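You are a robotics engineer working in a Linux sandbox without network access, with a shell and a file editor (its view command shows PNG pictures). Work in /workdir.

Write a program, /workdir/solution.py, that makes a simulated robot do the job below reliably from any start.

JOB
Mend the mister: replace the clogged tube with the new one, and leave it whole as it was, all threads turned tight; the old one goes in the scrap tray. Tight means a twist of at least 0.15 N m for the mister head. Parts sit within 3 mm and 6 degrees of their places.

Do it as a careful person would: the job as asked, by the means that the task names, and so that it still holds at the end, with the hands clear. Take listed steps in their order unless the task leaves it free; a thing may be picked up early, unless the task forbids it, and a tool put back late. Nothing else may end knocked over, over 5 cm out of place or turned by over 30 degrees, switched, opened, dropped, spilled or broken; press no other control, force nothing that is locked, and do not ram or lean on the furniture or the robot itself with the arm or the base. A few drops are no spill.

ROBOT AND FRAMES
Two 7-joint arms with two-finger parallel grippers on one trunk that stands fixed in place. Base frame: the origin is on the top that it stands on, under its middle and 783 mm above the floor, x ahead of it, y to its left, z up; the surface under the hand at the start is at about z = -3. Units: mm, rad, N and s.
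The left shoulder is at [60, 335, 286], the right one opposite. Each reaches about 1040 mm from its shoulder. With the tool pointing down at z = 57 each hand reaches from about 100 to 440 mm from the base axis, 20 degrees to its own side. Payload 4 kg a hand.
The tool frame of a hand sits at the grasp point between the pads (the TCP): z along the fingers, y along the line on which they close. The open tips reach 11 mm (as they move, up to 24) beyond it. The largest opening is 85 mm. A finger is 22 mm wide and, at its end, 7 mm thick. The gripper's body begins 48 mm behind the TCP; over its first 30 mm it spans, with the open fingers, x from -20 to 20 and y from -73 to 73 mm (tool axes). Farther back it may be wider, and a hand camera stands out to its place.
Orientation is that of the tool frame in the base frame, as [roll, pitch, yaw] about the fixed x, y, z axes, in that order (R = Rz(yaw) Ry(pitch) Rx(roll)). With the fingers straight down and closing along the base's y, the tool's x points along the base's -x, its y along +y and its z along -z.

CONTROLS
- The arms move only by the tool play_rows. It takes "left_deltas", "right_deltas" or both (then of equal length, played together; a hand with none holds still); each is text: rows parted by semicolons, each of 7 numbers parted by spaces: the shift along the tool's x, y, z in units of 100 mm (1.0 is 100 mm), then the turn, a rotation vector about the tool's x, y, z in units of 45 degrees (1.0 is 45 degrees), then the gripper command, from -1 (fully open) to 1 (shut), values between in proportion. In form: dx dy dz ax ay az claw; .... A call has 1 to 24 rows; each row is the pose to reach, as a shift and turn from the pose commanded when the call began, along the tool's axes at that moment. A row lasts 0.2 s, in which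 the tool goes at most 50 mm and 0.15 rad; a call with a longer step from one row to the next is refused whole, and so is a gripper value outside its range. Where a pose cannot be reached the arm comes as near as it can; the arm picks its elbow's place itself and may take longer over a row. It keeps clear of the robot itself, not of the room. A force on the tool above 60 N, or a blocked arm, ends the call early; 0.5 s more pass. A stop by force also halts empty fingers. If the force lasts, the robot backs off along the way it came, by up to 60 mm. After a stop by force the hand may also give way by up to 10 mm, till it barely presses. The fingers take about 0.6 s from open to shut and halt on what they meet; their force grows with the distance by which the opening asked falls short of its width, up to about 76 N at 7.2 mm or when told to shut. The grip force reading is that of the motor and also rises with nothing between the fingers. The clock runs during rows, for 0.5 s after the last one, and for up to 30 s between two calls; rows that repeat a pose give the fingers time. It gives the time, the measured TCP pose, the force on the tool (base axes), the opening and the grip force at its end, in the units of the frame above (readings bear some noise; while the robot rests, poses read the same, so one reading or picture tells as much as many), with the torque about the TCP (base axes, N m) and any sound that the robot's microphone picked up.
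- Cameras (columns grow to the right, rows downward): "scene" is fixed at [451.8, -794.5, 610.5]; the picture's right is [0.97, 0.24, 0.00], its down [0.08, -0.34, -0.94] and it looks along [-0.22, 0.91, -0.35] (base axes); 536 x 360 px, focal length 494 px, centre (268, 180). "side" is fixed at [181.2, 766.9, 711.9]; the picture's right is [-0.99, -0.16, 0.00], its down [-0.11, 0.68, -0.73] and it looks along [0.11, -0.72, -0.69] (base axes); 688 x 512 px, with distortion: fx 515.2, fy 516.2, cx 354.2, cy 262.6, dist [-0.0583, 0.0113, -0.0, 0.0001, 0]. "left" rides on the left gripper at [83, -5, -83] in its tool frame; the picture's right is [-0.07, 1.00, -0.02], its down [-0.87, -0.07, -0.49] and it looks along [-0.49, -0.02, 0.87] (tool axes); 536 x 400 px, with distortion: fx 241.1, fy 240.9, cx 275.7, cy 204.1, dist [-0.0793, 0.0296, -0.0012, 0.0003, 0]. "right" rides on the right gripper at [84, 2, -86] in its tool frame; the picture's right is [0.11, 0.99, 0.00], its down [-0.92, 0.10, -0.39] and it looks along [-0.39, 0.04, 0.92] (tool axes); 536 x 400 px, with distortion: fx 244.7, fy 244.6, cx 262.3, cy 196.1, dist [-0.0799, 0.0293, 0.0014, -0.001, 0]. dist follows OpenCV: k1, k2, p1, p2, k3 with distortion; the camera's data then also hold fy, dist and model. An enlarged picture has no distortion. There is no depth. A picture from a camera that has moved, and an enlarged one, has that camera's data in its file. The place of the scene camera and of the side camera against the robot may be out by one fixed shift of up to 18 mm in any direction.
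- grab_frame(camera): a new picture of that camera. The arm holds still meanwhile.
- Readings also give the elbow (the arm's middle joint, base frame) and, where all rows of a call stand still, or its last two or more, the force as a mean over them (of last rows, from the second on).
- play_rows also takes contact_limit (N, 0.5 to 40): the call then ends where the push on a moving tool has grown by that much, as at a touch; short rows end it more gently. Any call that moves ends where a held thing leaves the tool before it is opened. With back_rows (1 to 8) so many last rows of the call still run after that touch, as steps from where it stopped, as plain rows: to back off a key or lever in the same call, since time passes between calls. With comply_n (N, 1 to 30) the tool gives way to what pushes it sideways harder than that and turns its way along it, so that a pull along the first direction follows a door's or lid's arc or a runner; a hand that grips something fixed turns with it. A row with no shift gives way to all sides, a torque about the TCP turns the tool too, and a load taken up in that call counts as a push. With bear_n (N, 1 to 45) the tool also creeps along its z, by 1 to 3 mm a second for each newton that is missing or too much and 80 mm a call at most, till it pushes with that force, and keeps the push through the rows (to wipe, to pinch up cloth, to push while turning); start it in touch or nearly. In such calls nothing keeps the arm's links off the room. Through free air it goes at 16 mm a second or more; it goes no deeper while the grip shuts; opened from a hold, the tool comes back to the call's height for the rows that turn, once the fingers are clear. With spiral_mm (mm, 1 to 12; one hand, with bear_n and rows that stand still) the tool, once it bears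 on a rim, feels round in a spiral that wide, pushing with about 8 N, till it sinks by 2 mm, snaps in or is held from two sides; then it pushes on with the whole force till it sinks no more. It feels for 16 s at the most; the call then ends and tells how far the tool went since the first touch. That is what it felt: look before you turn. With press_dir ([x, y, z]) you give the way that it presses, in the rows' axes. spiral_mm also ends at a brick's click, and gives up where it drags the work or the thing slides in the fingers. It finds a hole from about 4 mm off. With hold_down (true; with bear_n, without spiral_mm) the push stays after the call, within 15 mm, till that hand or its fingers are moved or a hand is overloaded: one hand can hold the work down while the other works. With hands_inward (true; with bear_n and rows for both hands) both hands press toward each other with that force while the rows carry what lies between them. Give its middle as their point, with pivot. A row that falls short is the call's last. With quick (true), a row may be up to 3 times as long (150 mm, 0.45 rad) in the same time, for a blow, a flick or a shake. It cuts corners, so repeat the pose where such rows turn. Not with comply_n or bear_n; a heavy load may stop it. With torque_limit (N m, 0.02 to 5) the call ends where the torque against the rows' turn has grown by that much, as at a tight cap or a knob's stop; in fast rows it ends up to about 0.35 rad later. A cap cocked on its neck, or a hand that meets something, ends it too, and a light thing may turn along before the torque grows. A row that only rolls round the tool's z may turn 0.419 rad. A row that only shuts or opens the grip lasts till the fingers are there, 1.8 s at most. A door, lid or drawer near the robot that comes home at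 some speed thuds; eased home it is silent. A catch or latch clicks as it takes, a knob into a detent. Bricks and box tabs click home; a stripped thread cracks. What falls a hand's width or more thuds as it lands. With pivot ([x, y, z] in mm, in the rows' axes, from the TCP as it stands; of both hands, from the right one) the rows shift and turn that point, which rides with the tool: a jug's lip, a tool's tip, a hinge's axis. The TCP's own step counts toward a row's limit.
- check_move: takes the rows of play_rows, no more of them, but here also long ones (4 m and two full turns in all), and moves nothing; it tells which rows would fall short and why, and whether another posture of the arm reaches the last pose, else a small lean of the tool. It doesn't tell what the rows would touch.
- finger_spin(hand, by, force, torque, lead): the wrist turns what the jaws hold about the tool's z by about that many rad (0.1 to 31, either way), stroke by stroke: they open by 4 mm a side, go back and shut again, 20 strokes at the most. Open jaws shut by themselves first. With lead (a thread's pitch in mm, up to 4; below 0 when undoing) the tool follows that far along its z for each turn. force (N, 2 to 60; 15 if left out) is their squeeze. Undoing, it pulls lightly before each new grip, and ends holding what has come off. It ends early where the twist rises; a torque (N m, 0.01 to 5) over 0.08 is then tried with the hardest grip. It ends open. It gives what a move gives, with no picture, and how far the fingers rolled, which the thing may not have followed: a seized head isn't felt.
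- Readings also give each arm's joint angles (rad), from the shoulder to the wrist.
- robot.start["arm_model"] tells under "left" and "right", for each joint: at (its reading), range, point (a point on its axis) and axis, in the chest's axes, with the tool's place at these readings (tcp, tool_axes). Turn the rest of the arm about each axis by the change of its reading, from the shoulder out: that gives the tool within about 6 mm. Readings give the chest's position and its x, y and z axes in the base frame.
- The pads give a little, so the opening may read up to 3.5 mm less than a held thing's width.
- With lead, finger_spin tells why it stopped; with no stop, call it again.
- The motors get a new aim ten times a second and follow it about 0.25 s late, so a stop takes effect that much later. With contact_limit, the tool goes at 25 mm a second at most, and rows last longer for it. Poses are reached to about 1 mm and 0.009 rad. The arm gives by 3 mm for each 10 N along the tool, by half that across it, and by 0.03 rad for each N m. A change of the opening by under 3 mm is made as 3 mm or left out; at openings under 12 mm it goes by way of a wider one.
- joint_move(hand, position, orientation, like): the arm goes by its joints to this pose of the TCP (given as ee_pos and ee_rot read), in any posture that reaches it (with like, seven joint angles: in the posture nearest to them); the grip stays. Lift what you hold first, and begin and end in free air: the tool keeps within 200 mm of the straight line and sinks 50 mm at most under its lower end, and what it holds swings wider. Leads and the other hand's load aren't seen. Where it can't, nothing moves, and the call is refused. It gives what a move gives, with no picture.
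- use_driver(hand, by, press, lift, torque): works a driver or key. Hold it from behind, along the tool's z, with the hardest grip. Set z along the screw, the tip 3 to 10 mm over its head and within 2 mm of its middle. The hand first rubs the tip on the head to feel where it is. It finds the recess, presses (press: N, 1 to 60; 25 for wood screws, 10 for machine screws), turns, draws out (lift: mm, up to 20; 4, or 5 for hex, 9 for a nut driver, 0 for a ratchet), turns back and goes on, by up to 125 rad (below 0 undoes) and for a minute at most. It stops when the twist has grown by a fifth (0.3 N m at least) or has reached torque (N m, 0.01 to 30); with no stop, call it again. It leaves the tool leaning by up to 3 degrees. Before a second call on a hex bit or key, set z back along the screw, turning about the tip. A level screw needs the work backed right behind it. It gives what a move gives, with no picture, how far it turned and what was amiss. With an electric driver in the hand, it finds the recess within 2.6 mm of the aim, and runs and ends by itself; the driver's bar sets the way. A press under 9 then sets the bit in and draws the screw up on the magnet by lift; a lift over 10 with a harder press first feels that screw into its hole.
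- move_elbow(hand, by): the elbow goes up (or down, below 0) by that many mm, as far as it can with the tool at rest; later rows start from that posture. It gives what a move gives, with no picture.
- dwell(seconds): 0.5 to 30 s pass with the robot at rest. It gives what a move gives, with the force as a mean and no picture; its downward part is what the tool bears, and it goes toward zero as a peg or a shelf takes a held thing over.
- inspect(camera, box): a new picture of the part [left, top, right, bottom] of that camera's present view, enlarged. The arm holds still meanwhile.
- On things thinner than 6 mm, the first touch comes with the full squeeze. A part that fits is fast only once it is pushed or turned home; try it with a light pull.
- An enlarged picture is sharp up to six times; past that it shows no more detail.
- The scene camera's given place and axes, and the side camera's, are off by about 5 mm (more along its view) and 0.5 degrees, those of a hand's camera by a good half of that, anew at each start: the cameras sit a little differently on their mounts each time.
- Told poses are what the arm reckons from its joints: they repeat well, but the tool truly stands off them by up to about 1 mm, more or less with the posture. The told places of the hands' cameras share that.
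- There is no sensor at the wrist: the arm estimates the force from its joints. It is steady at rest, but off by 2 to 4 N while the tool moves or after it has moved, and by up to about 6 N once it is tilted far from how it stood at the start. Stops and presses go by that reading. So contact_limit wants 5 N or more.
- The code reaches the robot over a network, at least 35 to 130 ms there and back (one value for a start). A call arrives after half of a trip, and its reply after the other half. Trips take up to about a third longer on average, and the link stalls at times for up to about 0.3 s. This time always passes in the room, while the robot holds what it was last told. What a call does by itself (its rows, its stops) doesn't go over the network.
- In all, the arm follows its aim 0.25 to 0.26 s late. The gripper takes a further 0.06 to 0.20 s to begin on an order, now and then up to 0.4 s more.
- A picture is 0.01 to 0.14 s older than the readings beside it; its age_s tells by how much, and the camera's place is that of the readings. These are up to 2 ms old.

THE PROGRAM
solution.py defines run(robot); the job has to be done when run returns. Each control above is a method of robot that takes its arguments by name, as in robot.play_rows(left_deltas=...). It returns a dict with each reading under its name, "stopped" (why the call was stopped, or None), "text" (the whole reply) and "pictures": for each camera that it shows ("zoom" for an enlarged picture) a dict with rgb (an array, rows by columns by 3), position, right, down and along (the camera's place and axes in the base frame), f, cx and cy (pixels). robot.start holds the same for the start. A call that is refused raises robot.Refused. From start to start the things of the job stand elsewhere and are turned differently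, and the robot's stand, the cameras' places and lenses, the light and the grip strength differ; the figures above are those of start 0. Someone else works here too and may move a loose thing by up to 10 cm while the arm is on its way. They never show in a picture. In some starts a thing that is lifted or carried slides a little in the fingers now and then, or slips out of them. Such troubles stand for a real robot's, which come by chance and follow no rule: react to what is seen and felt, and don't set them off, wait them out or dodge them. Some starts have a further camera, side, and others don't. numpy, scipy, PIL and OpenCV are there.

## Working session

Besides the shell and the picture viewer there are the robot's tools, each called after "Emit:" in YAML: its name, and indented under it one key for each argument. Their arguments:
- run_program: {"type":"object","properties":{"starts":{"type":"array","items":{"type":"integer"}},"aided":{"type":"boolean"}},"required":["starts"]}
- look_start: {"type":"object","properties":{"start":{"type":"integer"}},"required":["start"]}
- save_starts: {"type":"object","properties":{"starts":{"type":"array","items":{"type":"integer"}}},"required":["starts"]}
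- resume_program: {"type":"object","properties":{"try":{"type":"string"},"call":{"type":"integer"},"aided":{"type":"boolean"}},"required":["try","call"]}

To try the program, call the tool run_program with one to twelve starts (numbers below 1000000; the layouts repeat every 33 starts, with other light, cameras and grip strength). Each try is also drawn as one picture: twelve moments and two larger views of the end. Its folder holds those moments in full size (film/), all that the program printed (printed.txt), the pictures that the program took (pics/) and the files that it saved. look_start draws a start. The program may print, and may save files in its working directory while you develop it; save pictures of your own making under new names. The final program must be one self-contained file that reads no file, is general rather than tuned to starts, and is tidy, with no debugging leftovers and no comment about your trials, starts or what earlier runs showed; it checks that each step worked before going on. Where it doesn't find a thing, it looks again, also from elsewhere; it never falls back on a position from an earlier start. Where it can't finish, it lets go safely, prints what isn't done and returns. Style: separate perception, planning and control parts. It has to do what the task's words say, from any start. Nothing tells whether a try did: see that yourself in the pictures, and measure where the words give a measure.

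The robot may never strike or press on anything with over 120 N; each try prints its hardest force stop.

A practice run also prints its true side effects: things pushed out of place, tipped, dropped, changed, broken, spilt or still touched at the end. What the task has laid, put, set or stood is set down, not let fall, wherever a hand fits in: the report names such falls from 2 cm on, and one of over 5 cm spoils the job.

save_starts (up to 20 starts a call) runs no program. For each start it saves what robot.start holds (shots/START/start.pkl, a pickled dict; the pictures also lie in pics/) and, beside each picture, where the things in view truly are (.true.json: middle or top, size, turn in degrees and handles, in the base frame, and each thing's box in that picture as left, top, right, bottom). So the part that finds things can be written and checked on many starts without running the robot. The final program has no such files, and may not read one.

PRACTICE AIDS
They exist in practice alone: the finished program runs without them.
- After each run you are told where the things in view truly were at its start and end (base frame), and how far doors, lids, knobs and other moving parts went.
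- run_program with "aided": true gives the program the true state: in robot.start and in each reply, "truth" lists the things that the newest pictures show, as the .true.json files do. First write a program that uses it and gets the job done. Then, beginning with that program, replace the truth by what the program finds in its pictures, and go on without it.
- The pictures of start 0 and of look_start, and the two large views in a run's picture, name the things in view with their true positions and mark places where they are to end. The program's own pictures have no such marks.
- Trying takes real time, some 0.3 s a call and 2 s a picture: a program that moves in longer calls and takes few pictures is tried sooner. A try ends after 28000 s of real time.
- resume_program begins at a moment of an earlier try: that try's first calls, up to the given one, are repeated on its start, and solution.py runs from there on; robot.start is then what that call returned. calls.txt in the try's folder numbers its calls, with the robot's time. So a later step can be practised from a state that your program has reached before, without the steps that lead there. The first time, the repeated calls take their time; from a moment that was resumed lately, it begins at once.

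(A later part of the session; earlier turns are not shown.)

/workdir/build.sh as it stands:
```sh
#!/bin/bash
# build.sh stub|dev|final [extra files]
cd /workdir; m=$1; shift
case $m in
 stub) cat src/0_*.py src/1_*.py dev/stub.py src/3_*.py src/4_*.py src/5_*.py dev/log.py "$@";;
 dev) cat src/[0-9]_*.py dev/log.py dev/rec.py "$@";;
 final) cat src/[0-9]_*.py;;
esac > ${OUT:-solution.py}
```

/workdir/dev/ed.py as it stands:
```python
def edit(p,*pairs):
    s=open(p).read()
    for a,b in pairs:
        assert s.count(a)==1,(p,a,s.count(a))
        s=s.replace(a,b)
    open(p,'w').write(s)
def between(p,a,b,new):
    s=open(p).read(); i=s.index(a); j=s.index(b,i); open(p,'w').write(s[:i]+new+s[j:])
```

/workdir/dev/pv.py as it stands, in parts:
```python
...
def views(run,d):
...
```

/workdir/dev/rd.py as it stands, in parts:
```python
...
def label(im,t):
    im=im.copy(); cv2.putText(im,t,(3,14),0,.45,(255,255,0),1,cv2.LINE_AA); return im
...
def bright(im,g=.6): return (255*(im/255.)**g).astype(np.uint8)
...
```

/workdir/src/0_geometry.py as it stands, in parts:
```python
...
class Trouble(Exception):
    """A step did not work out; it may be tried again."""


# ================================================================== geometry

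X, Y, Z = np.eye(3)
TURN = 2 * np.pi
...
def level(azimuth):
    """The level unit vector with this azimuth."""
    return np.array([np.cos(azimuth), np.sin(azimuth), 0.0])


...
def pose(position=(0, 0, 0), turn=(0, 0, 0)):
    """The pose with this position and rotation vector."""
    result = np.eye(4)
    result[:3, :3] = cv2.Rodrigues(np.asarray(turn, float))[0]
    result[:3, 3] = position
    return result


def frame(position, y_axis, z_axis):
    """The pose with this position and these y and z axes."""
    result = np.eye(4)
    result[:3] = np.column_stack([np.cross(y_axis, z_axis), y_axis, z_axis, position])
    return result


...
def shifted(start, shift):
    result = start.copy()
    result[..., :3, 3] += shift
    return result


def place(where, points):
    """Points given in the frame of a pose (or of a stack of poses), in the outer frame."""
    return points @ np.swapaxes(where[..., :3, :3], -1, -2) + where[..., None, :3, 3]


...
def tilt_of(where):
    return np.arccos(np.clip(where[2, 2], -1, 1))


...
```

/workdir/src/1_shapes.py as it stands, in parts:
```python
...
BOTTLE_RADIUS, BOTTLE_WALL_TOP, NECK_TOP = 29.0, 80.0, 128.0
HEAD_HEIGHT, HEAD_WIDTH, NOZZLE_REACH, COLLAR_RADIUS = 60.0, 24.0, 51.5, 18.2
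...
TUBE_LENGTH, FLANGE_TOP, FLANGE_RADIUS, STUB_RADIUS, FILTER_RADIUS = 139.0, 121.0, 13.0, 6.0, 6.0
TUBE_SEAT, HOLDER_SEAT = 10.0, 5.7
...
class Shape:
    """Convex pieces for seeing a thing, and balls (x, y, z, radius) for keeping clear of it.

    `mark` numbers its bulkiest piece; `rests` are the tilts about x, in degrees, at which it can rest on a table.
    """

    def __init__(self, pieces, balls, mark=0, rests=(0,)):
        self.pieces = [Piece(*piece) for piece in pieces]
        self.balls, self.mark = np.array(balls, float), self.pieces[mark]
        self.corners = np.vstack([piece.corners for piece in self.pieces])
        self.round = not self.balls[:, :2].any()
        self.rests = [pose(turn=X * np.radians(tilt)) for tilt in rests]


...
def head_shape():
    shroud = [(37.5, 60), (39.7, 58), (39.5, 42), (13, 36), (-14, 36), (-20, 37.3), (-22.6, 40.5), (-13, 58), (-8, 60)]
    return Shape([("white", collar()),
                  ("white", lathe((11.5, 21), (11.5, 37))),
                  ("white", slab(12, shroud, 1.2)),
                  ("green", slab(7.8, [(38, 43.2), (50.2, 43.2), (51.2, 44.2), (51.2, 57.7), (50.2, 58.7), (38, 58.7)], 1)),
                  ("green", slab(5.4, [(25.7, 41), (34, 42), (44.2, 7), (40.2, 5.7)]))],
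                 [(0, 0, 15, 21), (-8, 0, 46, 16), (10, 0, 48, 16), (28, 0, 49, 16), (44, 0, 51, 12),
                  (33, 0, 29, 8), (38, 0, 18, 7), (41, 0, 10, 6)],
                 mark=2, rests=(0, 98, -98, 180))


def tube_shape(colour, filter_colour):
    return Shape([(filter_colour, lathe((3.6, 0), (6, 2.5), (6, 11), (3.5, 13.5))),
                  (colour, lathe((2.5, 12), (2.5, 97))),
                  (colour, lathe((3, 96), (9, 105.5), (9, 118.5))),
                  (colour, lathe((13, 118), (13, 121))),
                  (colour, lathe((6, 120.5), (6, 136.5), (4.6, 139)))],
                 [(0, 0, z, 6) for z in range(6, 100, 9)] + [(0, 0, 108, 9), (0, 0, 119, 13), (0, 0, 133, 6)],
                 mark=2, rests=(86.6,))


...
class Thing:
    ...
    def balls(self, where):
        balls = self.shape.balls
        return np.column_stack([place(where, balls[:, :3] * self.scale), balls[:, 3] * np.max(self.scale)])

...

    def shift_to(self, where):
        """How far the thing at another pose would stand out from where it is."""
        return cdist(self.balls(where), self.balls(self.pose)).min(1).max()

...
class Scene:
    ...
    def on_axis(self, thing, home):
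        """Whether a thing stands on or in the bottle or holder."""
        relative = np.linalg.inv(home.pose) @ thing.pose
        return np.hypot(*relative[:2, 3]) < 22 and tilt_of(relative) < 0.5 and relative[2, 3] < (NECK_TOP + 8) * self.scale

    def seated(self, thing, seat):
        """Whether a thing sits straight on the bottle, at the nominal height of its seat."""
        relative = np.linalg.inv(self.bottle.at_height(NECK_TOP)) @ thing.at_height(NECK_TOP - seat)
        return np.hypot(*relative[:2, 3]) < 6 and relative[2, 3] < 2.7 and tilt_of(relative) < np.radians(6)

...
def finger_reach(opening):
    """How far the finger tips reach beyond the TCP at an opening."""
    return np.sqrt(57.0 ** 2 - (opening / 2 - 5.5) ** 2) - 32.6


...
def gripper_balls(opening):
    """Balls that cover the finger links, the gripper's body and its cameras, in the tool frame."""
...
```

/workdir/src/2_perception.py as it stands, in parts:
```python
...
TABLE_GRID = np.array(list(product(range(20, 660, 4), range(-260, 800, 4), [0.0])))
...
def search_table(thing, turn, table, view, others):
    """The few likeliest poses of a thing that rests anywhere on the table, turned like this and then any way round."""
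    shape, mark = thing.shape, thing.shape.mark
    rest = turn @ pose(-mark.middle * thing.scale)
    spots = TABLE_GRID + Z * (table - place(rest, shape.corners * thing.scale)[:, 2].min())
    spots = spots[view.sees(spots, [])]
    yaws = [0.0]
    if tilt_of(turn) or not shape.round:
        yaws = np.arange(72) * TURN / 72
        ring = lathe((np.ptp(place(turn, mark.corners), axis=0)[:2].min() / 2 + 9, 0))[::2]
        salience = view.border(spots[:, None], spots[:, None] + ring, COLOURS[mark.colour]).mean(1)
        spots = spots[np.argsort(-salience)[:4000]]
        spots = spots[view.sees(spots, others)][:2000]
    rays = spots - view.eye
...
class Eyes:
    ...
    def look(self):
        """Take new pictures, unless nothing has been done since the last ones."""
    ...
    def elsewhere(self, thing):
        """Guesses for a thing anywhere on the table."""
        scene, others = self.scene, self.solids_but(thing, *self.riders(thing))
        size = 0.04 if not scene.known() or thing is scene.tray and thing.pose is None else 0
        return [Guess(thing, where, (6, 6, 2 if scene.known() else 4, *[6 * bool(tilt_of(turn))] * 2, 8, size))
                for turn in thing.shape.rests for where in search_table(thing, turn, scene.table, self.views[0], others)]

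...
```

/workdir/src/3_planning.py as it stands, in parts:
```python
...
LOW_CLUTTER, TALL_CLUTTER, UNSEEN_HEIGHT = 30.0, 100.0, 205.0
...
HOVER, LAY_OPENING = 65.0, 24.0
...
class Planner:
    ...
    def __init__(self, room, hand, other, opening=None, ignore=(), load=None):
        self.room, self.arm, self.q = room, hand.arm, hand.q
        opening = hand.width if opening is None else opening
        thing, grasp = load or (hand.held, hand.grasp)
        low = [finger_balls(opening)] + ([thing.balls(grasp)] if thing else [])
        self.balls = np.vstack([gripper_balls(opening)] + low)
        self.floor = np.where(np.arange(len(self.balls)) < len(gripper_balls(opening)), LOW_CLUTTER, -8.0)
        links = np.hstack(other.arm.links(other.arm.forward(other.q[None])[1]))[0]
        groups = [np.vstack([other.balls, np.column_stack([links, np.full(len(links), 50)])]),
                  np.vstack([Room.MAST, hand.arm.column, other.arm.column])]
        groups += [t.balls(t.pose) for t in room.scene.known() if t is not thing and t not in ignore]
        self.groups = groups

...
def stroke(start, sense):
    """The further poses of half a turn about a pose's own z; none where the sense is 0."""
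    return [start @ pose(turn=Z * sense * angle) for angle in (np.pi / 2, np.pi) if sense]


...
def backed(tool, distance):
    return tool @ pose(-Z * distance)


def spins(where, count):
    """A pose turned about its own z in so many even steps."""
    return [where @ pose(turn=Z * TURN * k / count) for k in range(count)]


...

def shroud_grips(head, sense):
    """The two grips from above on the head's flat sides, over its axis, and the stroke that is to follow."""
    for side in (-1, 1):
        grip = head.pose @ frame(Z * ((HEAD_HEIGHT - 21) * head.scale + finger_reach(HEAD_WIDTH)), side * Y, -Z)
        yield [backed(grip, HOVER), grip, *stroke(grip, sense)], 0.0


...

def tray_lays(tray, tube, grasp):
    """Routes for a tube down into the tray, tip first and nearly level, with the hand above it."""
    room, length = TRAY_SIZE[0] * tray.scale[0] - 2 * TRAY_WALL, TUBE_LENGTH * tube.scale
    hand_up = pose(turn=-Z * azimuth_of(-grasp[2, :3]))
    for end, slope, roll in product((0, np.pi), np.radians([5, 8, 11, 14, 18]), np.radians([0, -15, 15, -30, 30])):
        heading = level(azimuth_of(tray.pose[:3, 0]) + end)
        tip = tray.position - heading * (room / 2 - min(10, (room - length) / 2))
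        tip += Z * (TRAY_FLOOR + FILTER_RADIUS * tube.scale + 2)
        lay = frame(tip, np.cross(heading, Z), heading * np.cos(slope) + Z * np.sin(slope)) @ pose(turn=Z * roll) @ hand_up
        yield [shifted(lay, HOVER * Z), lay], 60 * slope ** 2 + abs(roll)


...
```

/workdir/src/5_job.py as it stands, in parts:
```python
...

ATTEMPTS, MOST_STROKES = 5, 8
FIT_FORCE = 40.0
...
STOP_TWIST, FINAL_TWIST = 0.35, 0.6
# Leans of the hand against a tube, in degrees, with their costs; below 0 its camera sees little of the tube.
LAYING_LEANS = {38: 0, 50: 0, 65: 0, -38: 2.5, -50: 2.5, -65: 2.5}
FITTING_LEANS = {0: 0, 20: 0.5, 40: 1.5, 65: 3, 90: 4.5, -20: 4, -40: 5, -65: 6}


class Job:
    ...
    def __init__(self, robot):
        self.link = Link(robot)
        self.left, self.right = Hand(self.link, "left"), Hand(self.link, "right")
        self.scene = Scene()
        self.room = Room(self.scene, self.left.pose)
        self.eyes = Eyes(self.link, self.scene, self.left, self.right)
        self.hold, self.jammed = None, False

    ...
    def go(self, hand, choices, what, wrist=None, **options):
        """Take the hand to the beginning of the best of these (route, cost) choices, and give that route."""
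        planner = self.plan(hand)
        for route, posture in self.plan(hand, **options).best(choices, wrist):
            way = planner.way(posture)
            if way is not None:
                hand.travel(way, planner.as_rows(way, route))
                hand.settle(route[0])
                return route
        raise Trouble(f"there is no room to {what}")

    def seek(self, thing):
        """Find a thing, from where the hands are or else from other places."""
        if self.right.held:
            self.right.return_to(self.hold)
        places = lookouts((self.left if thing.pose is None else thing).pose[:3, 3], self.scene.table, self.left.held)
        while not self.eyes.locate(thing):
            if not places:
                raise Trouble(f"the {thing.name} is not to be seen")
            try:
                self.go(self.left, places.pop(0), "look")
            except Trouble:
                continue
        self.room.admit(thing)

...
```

```bash
cd /workdir && cat dev/fake.py; cat dev/stub.py; cat dev/ed.py; ls dev
```

```text
"""Kinematic stand-in for the robot: tests planning and the job's logic on saved layouts."""
import os
os.environ['OMP_NUM_THREADS']=os.environ['OPENBLAS_NUM_THREADS']='1'
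import sys,pickle,time,subprocess,importlib.util,traceback,numpy as np
sys.path.insert(0,'/workdir/dev')
from vis import truth
from scipy.spatial.transform import Rotation
def module():
    f=f'/tmp/sol_{os.getpid()}.py'
    subprocess.run(['/workdir/build.sh','stub'],env=dict(os.environ,OUT=f))
    spec=importlib.util.spec_from_file_location('S',f); S=importlib.util.module_from_spec(spec); spec.loader.exec_module(S); S.Eyes.RECORD=False
    return S
S=module(); pose=S.pose; Z=S.Z
class Fake:
    class Refused(Exception): pass
    def __init__(s,n,move=None):
        d=pickle.load(open(f'/workdir/shots/{n}/start.pkl','rb')); t=truth(n); d['pictures']={}
        s.start=d; s.t=0; s.arm={h:S.Arm(d,h) for h in('left','right')}
        s.q={h:np.array(d[h+'_joint angles']) for h in s.arm}; s.w={h:85. for h in s.arm}
        s.aim={h:s.tool(h) for h in s.arm}; d.update(s.reply())
        s.s=k=t['mister bottle']['size'][2]/128; z=t['mister bottle']['foot_top_z'][0]; s.z=z
        xy={'b':np.array(t['mister bottle']['centre'][:2]),'h':np.array(t['tube holder']['centre'][:2]),'t':np.array(t['scrap']['top'][:2])}
        yaw=np.radians(t['scrap']['yaw']); s.size=[t['scrap']['size'][0]+7,t['scrap']['size'][1]+7,30]
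        if move is not None:
            r=np.random.default_rng(move*100+n)
            for _ in range(200):
                new=dict(xy); w=r.choice(list('bht')); new[w]=xy[w]+r.uniform(40,100)*S.level(r.uniform(0,7))[:2]
                out=lambda p:np.linalg.norm(np.maximum(0,np.abs((p-new['t'])@pose(turn=Z*yaw)[:2,:2])-np.array(s.size[:2])/2))
                if np.linalg.norm(new['b']-new['h'])>75 and out(new['b'])>45 and out(new['h'])>35 and out(np.array([60,330]))>70 and new['t'][1]<xy['t'][1]+20 and new['b'][1]>xy['b'][1]-40 and np.linalg.norm(new[w]-[60,330])>120: xy=new;break
        s.xy=xy
        B=pose((*xy['b'],z)); H=pose((*xy['h'],z)); s.thread=0.
        s.P={'mister bottle':B,'tube holder':H,'scrap tray':pose((*xy['t'],z),Z*yaw),'mister head':B@pose(Z*115*k,Z*np.radians(t['mister head']['yaw']+180+(move or 0)*77)),
             'clogged tube':B@pose(Z*10*k),'new tube':H@pose(Z*5.7*k)}
        s.held=None; s.swings=0
    def tool(s,h): return s.arm[h].forward(s.q[h][None])[0][0]
    def reply(s,stopped=None,text=''):
        r={'t':round(s.t,1),'stopped':stopped,'text':text}
        for h in s.arm:
            T=s.tool(h); m=max(0,-(getattr(s,'thread',0) or 0))*14*(s.held=='mister head' if hasattr(s,'held') else 0)
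            r.update({h+'_ee_pos':T[:3,3].round(1).tolist(),h+'_ee_rot':Rotation.from_matrix(T[:3,:3]).as_euler('xyz'),h+'_joint angles':s.q[h],h+'_grip_width':round(s.w[h],1),h+'_contact_force':0,h+'_moment':[0,0,round(m if h=='left' else -m,2)]})
        return r
    def grab_frame(s,camera):
        return dict(pictures={},truth=[dict(name=n,pose=P.copy(),centre=P[:3,3],yaw=0,tilt=0,size=s.size if 'tray' in n else [0,0,128*s.s],foot_top_z=[s.z]) for n,P in s.P.items() if n!='clogged tube' or s.thread is None])
    def joint_move(s,hand,position,orientation,like):
        s.t+=np.abs(s.q[hand]-like).max()/0.3; s.q[hand]=np.array(like); s.aim[hand]=s.tool(hand); s.swings+=1
        if hand=='left' and s.held: s.P[s.held]=s.tool(hand)@s.grasp
        return s.reply()
    def play_rows(s,left_deltas=None,right_deltas=None,contact_limit=None,torque_limit=None,**k):
        h='left' if left_deltas else 'right'; rows=np.array([[float(v) for v in r.split()] for r in (left_deltas or right_deltas).split(';')])
        A=prev=s.aim[h]; s.t+=.6; goals=[A@pose(r[:3]*100,r[3:6]*np.pi/4) for r in rows]
        for g in goals:
            d,a=S.offset(prev,g); prev=g
            if np.linalg.norm(d)>50 or np.linalg.norm(a)>(0.419 if np.linalg.norm(a[:2])<1e-3 else 0.15): raise s.Refused('long step')
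        for r,g in zip(rows,goals):
            s.t+=.2; q,ok=s.arm[h].solve(g[None],s.q[h][None],8)
            if not ok[0] or s.arm[h].margin(q).min()<0: s.aim[h]=s.tool(h); return s.reply(text='out of reach')
            if h=='left' and s.held:
                new=g@s.grasp; d,a=S.offset(s.P[s.held],new); B=s.P['mister bottle']; rel=np.linalg.inv(B)@new; over=np.hypot(*rel[:2,3])<5
                if s.held=='mister head' and s.thread is not None:
                    if d[2]>0.9: return s.reply('touch')
                    s.thread+=a[2]
                    if s.thread>2.2*S.TURN+0.01: s.thread=None
                    elif s.thread<-0.03 and torque_limit: s.q[h]=q[0]; s.aim[h]=g; s.P[s.held]=new; return s.reply('torque')
                elif contact_limit and d[2]<0 and rel[2,3]<(121.6*s.s if s.held=='mister head' else 10*s.s)*over-.1:
                    if s.held=='mister head' and over: s.thread=2.2*S.TURN
                    return s.reply('touch')
                s.P[s.held]=new
            s.q[h]=q[0]; s.aim[h]=g; w=(1-r[6])/2*85
            if h=='right': s.w[h]=max(w,58*s.s); continue
            if s.held and w>s.w[h]:
                if s.held=='clogged tube': s.drop=S.place(s.P[s.held],np.array([[0,0,120*s.s]]))[0,2]-s.z-4-13*s.s; P=s.P[s.held]; hd=S.level(S.azimuth_of(P[:3,2])); s.P[s.held]=S.frame(P[:3,3],np.cross(hd,Z),S.unit(hd+.07*Z))
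                s.held=None
            if not s.held:
                s.w[h]=w
                for n,z,wd in(('mister head',50,24),('clogged tube',135,12),('new tube',135,12)):
                    if w<wd and np.linalg.norm(S.place(s.P[n],np.array([[0,0,z*s.s]]))[0]-g[:3,3])<30:
                        s.held=n; s.grasp=np.linalg.inv(g)@s.P[n]; s.w[h]=wd*s.s
                        if 'tube' in n: s.leans=getattr(s,'leans',[])+[int(round(np.degrees(np.arctan2(-s.grasp[0,2],-s.grasp[2,2]))))]
                        break
        return s.reply()
def one(a):
    import io,contextlib
    n,move=a
    os.makedirs(f'/tmp/fake/{n}_{move}',exist_ok=True); os.chdir(f'/tmp/fake/{n}_{move}'); open('log.txt','w')
    f=Fake(n,move); t=time.process_time(); out=io.StringIO()
    with contextlib.redirect_stdout(out):
        try: S.run(f)
        except Exception: print(' '.join(traceback.format_exc().split())[-260:])
    lines=list(dict.fromkeys(l for l in out.getvalue().split('\n') if l and not l.startswith(('Done','Not done'))))
    return f"{n} {move} {'ok' if 'Done' in out.getvalue() else 'FAIL '+str({k:v.round().tolist() for k,v in f.xy.items()})} t={f.t:.0f} cpu={time.process_time()-t:.0f} swings={f.swings} leans={getattr(f,'leans',0)} drop={getattr(f,'drop',-1):.0f} "+'\n    '.join(lines)
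if __name__=='__main__':
    from multiprocessing import Pool
    ns=eval(sys.argv[1]); moves=eval(sys.argv[2]) if len(sys.argv)>2 else [None]
    import re,collections
    with Pool(2) as p: R=p.map(one,[(n,m) for m in moves for n in ns],1)
    open('/tmp/fake/all.txt','w').write('\n'.join(R))
    bad=[r for r in R if 'FAIL' in r or 'Trying' in r]; print(len(R),'runs',len(bad),'with trouble',sum('FAIL' in r for r in R),'failed')
    for r in bad[:10]: print(r[:420])
    for k in('t','cpu','swings','drop'): print(k,np.percentile([float(re.search(rf' {k}=(\S+)',r).group(1)) for r in R if 'FAIL' not in r] or [0],[0,50,90,100]),end='; ')
    print(collections.Counter(re.search(r'leans=(\S+)',r).group(1) for r in R))

# ===== truth-fed perception (development)
import pickle, time
class Eyes:
    RECORD = True
    def __init__(self, link, scene, left, right):
        self.link, self.scene, self.left, self.right = link, scene, left, right
        self.count = 0
        self.names = {'mister bottle': scene.bottle, 'mister head': scene.head, 'new tube': scene.new_tube, 'clogged tube': scene.old_tube, 'tube holder': scene.holder, 'scrap tray': scene.tray}
        self.fixed = [c for c in ('scene', 'side') if c in link.robot.start['pictures']]
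        self.stamp = None

    def look(self, thing):
        if self.stamp is not self.link.readings:
            self.truth, self.pics = {}, {}
            for cam in ['left', 'right'] + self.fixed:
                r = self.link.call('grab_frame', camera=cam)
                self.pics[cam] = r['pictures'].get(cam)
                self.truth.update({t['name']: t for t in r['truth']})
            self.stamp = self.link.readings
            if self.RECORD:
                self.count += 1
                pics = {c: dict(p, rgb=cv2.imencode('.png', p['rgb'])[1]) for c, p in self.pics.items()}
                pickle.dump(dict(thing=thing.name, pics=pics, truth=self.truth, readings={k: v for k, v in self.link.readings.items() if k not in ('pictures', 'truth')},
                                 held=self.left.held and self.left.held.name, grasp=self.left.grasp, holding=bool(self.right.held),
                                 belief={t.name: t.pose for t in self.scene.known()}), open('look%03d.pkl' % self.count, 'wb'))
        return next((self.truth[n] for n, t in self.names.items() if t is thing and n in self.truth), None)

    def pose_of(self, thing, t):
        scene = self.scene
        c, yaw, tilt = np.array(t['centre'], float), np.radians(t['yaw']), np.radians(t['tilt'])
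        if 'pose' in t:
            return t['pose']
        if thing in (scene.bottle, scene.holder):
            return pose((*c[:2], scene.table))
        if thing is scene.tray:
            if thing.pose is not None and np.cos(yaw - azimuth_of(thing.pose[:3, 0])) < 0:
                yaw += np.pi
            return pose((*c[:2], scene.table), Z * yaw)
        if thing is scene.head:
            if tilt > 0.1: print('HEAD TILTED', t)
            where = pose(c, Z * (yaw + np.pi)) @ pose(np.array([-14.75, 0, -30]) * thing.scale)
            if np.hypot(*(where[:2, 3] - scene.bottle.position[:2])) < 3:
                where[:2, 3] = scene.bottle.position[:2]
            return where
        if tilt < 0.2:
            return pose(c - Z * TUBE_LENGTH / 2 * thing.scale)
        yaw = azimuth_of(thing.pose[:3, 2])
        axis = level(yaw) * np.cos(0.07) + Z * np.sin(0.07)
        return frame(c - axis * TUBE_LENGTH / 2 * thing.scale - 4 * Z, np.cross(level(yaw), Z), axis)

    def locate(self, thing):
        scene = self.scene
        if thing.name == 'mister':
            self.locate(scene.bottle); thing.pose, thing.scale = scene.bottle.pose, scene.scale; return True
        t = self.look(thing)
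        if t is None:
            return False
        if thing is scene.bottle:
            scene.scale, scene.table = t['size'][2] / 128, t['foot_top_z'][0]
        if thing is scene.tray and thing.pose is None:
            thing.scale = t['size'] / TRAY_SIZE
        for n, other in self.names.items():
            if n in self.truth and other is not self.left.held and (other is thing or other.pose is not None):
                new = self.pose_of(other, self.truth[n])
                if other.pose is not None and apart(other.pose, new)[0] > 22:
                    print('  t', self.link.readings['t'], n, 'moved', np.round(new[:3, 3] - other.position), 'tilt', self.truth[n]['tilt'])
                other.pose = new
                if other is self.right.held: self.right.take(other)
        return True

    def map_table(self):
        b = self.scene.bottle.position
        far, side = np.max([t.position[:2] for t in self.scene.known()], 0)
        self.scene.spots = np.array([(x, y, self.scene.table) for x in np.arange(130, far + 50, 15.) for y in np.arange(b[1], side + 15, 15.)]); self.scene.spot_flaws = 0

    def measure_mister(self): self.locate(self.scene.bottle)
    def align_bottle(self, tube): pass
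    def measure_bottle(self, hand):
        bottle = self.scene.bottle
        t = self.look(bottle)
        bottle.pose = self.pose_of(bottle, t)
        hand.take(bottle)
        self.locate(self.scene.head)

    def check_grasp(self, hand):
        thing = hand.held
        t = self.look(thing)
        if t and self.RECORD:
            c = place(thing.pose, np.array([[14.75, 0, 30] if thing is self.scene.head else [0, 0, TUBE_LENGTH / 2]]) * thing.scale)[0]
            if np.linalg.norm(t['centre'] - c) > 3.5: print('  held', thing.name, 'off', np.round(t['centre'] - c, 1), 'tilt', t['tilt'], round(np.degrees(tilt_of(thing.pose))))
def edit(p,*pairs):
    s=open(p).read()
    for a,b in pairs:
        assert s.count(a)==1,(p,a,s.count(a))
        s=s.replace(a,b)
    open(p,'w').write(s)
def between(p,a,b,new):
    s=open(p).read(); i=s.index(a); j=s.index(b,i); open(p,'w').write(s[:i]+new+s[j:])
base.py
drop.py
e1.py
e2.py
e3.py
e4.py
e5.py
e6.py
e7.py
e8.py
ed.py
fake.py
kin.py
log.py
pv.py
rd.py
rec.py
replay.py
stub.py
sum.py
vis.py
```

```bash
cd /workdir && python - <<'E'
import sys; sys.path.insert(0,'dev')
from pv import *
ims=[]
for run,n in (('019_start2',10),('019_start4',12),('019_start1',22),('019_start0',17)):
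    d=look(run,n); ims.append(label(bright(d['pics']['left']['rgb'],.8),f'{run} {n}'))
cv2.imwrite('/tmp/v.png',np.vstack([np.hstack(ims[:2]),np.hstack(ims[2:])])[...,::-1])
E
```

```text
(no output)
```

View /tmp/v.png

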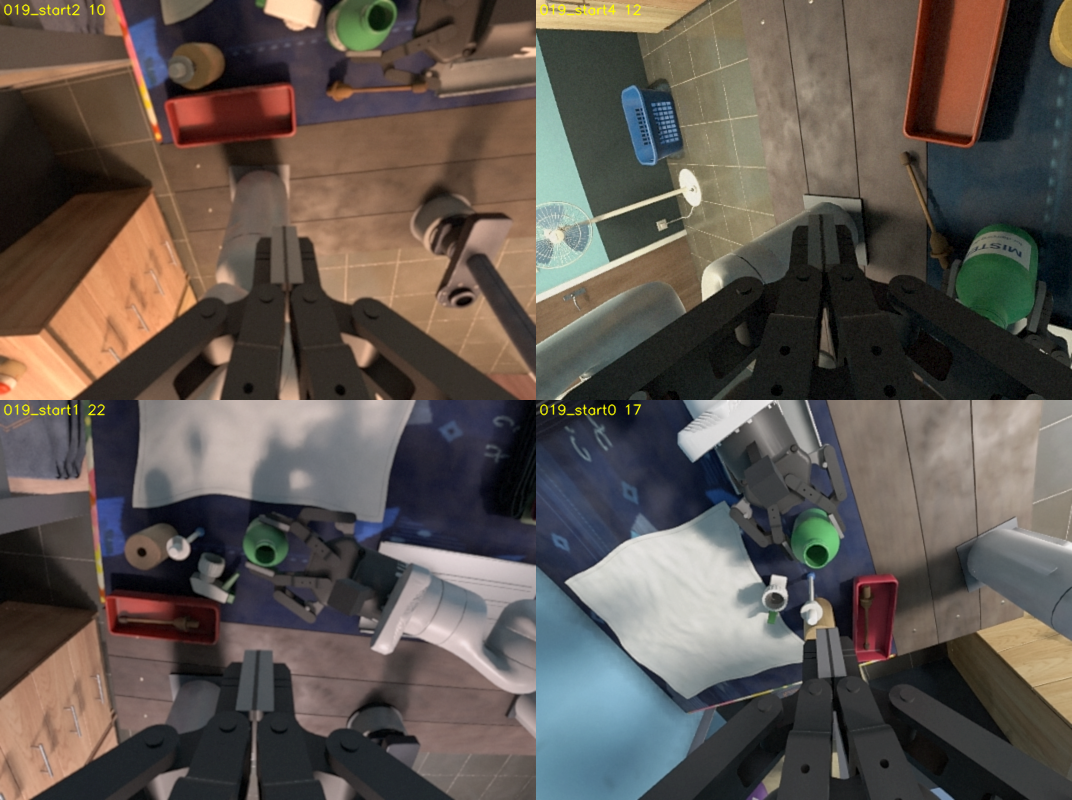

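```bash
cd /workdir && cp -r src /workdir/dev/src_v1 && python - <<'E'
import sys; sys.path.insert(0,'dev')
from ed import *
# ---- shapes
edit('src/1_shapes.py',
('''    `mark` numbers its bulkiest piece; `rests` are the tilts about x, in degrees, at which it can rest on a table.
    """

    def __init__(self, pieces, balls, mark=0, rests=(0,)):''','''    `mark` numbers its bulkiest piece.  `rests` are the tilts about x, in degrees, at which it may be left
    on a table, and `perches` further ones at which it may land.
    """

    def __init__(self, pieces, balls, mark=0, rests=(0,), perches=()):'''),
('''        self.rests = [pose(turn=X * np.radians(tilt)) for tilt in rests]
''','''        self.rests, self.perches = ([pose(turn=X * np.radians(tilt)) for tilt in tilts] for tilts in (rests, perches))
'''),
('rests=(0, 98, -98, 180))','rests=(0, 98, -98), perches=(180,))'),
('rests=(86.6,))','rests=(86.6,), perches=(0,))'),
('''    def shift_to(self, where):''','''    def resting(self, turn, point):
        """The thing's pose when it rests at height 0, turned like this, with a point of its own over the origin."""
        where = turn @ pose(-point * self.scale)
        return shifted(where, -Z * place(where, self.shape.corners * self.scale)[:, 2].min())

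    def shift_to(self, where):'''),
('''    def seated(self, thing, seat):''','''    def stands_under(self, part):
        return [stand for stand in (self.bottle, self.holder) if part.pose is not None and self.on_axis(part, stand)]

    def seated(self, thing, seat):'''))
edit('src/2_perception.py',
('''    rest = turn @ pose(-mark.middle * thing.scale)
    spots = TABLE_GRID + Z * (table - place(rest, shape.corners * thing.scale)[:, 2].min())
''','''    rest = turn @ pose(-mark.middle * thing.scale)
    spots = TABLE_GRID + Z * (table + thing.depth(rest))
'''),
('''                for turn in thing.shape.rests for where in search_table(thing, turn, scene.table, self.views[0], others)]''',
'''                for turn in thing.shape.rests + thing.shape.perches
                for where in search_table(thing, turn, scene.table, self.views[0], others)]'''))
between('src/1_shapes.py','    def resting(self','    def shift_to','''    def depth(self, where):
        """How far below height 0 the thing reaches at a pose."""
        return -place(where, self.shape.corners * self.scale)[:, 2].min()

''')
# ---- planning
edit('src/3_planning.py',
('''        self.balls = np.vstack([gripper_balls(opening)] + low)
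        self.floor = np.where(np.arange(len(self.balls)) < len(gripper_balls(opening)), LOW_CLUTTER, -8.0)
''','''        self.balls = np.vstack([gripper_balls(opening)] + low)
        rising = np.interp(-self.balls[:, 2], (30, 120), (0, LOW_CLUTTER))
        self.floor = np.where(np.arange(len(self.balls)) < len(gripper_balls(opening)), rising, -8.0)
'''))
between('src/3_planning.py','def shroud_grips','def tray_lays','''def shroud_grips(head, leans):
    """Grips on the head's flat sides, over its axis, for these leans with their costs.  A grip is a tool pose in the thing's frame."""
    for side, (lean, cost) in product((-1, 1), leans.items()):
        pads = frame(Z * ((HEAD_HEIGHT - 21) * head.scale + 8), side * Y, -Z) @ pose(turn=Y * np.radians(lean))
        yield backed(pads, finger_reach(HEAD_WIDTH) - 8), cost


def collar_grips(head):
    """Grips on the collar of a head that has fallen over, past its trigger."""
    for side, lean in product(np.radians([90, 180, 270]), np.radians([65, 80, 95, 110, 125, 140])):
        pads = frame(Z * 11 * head.scale, level(side + np.pi / 2), -level(side) * np.sin(lean) - Z * np.cos(lean))
        for grip in spins(backed(pads, finger_reach(2 * COLLAR_RADIUS) - 8), 2):
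            yield grip, 0.0


def stub_grips(tube, leans):
    """Grips on a tube's stub; a positive lean turns the camera toward its tip."""
    for lean, cost in zip(np.radians(list(leans)), leans.values()):
        tips = Z * (FLANGE_TOP * tube.scale + 3.0 + 11 * abs(np.sin(lean))) - X * 5 * np.sin(lean)
        yield backed(frame(tips, -Y, -Z * np.cos(lean) - X * np.sin(lean)), finger_reach(2 * STUB_RADIUS)), cost


def filter_grips(tube):
    """Grips on the filter of a lying tube, with the lower corners of the finger tips."""
    for lean in np.radians([60, 90, 120, -60, -90, -120]):
        corner = frame(Z * 7 * tube.scale - X * 4 * np.sign(lean), -Y, -Z * np.cos(lean) - X * np.sin(lean))
        yield backed(corner @ pose(X * 11 * np.sin(2 * lean)), finger_reach(2 * FILTER_RADIUS)), 3 + 4 * abs(np.cos(lean))


def picks(thing, grips):
    """Routes that take a thing from above, in one of these grips, and lift it clear."""
    standing_tube = thing.shape.round and tilt_of(thing.pose) < 0.5
    lift = thing.pose[:3, 2] * (NECK_TOP - TUBE_SEAT + 18) * thing.scale if standing_tube else Z * HOVER
    for spin, (grip, cost) in product(spins(thing.pose, 24 if thing.shape.round else 1), grips):
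        tool = spin @ grip
        if tool[2, 2] < -0.35:
            yield [backed(tool, HOVER), tool, shifted(tool, lift)], cost


def head_strokes(head, sense):
    """Routes that take the head along its axis and give it half a turn."""
    for grip, cost in shroud_grips(head, {0: 0}):
        tool = head.pose @ grip
        yield [backed(tool, HOVER), tool, *stroke(tool, sense)], cost


def open_places(scene, thing, grasp):
    """Routes for a thing down onto bare table, upright if it can be, away from where the hand has still to work."""
    others = np.vstack([other.balls(other.pose)[:, :2] for other in (scene.holder, scene.tray)])
    spots = scene.spots
    room = cdist(spots[:, :2], others).min(1)
    from_bottle = np.linalg.norm(spots - scene.bottle.position, axis=1)
    costs = (np.maximum(0, 170 - room) / 45) ** 2 + (np.maximum(0, 110 - from_bottle) / 25) ** 2 + from_bottle / 150
    costs += 4 * scene.spot_flaws
    middle = pose(-Z * thing.scale * thing.shape.corners[:, 2].max() / 2)
    for turn in thing.shape.rests:
        rest = min(spins(turn @ middle, 72 if thing.shape.round else 1), key=lambda spin: spin[2, :3] @ grasp[2, :3])
        if rest[2, :3] @ grasp[2, :3] < -0.35:
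            rest = shifted(rest, Z * thing.depth(rest))
            for k in np.argsort(costs)[:120]:
                for spot in spins(pose(spots[k]), 8):
                    yield [shifted(spot @ rest, 45 * Z), spot @ rest], costs[k] + 2 * tilt_of(rest)


''')
# ---- job
edit('src/0_geometry.py',('''    """A step did not work out; it may be tried again."""
''','''    """A step did not work out; it may be tried again."""


class OutOfReach(Trouble):
    """A hand or its camera can't get at something."""
'''))
edit('src/5_job.py',
('ATTEMPTS, MOST_STROKES = 5, 8','ATTEMPTS, MOST_STROKES = 6, 8'),
('''# Leans of the hand against a tube, in degrees, with their costs; below 0 its camera sees little of the tube.
LAYING_LEANS = {38: 0, 50: 0, 65: 0, -38: 2.5, -50: 2.5, -65: 2.5}
FITTING_LEANS = {0: 0, 20: 0.5, 40: 1.5, 65: 3, 90: 4.5, -20: 4, -40: 5, -65: 6}
''','''# Leans of the hand against a part's axis, in degrees, with their costs; below 0 its camera sees little of a tube.
LAYING_LEANS = {38: 0, 50: 0, 65: 0, 90: 0, 115: 1, -38: 2.5, -50: 2.5, -65: 2.5, -90: 2.5, -115: 3.5}
FITTING_LEANS = {0: 0, 20: 0.5, 40: 1.5, 65: 3, 90: 4.5, -20: 4, -40: 5, -65: 6}
HEAD_LEANS = {0: 0, 25: 6, -25: 6, 45: 7, -45: 7}
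'''),
('self.hold, self.jammed = None, False','self.hold, self.stray, self.jammed = None, None, False'),
('raise Trouble(f"there is no room to {what}")','raise OutOfReach(f"there is no room to {what}")'),
('raise Trouble(f"the {thing.name} is not to be seen")','raise OutOfReach(f"the {thing.name} is not to be seen")'))
E
grep -n "" src/5_job.py | sed -n 108,120p
```

```text
108:            raise Trouble(f"something is in the way of the {self.left.held.name}")
109:        self.let_go(opening)
110:
111:    def put_in(self, route, slack, complaint):
112:        """Lower the held thing into or over the neck, feeling for the way if it stops more than `slack` too high."""
113:        left = self.left
114:        if slack < self.lower(route[1], 4) < 25:
115:            left.feel_round(10)
116:        if left.height - route[1][2, 3] > slack:
117:            left.move(route[0])
118:            raise Trouble(complaint)
119:
120:    def let_go(self, opening):
```

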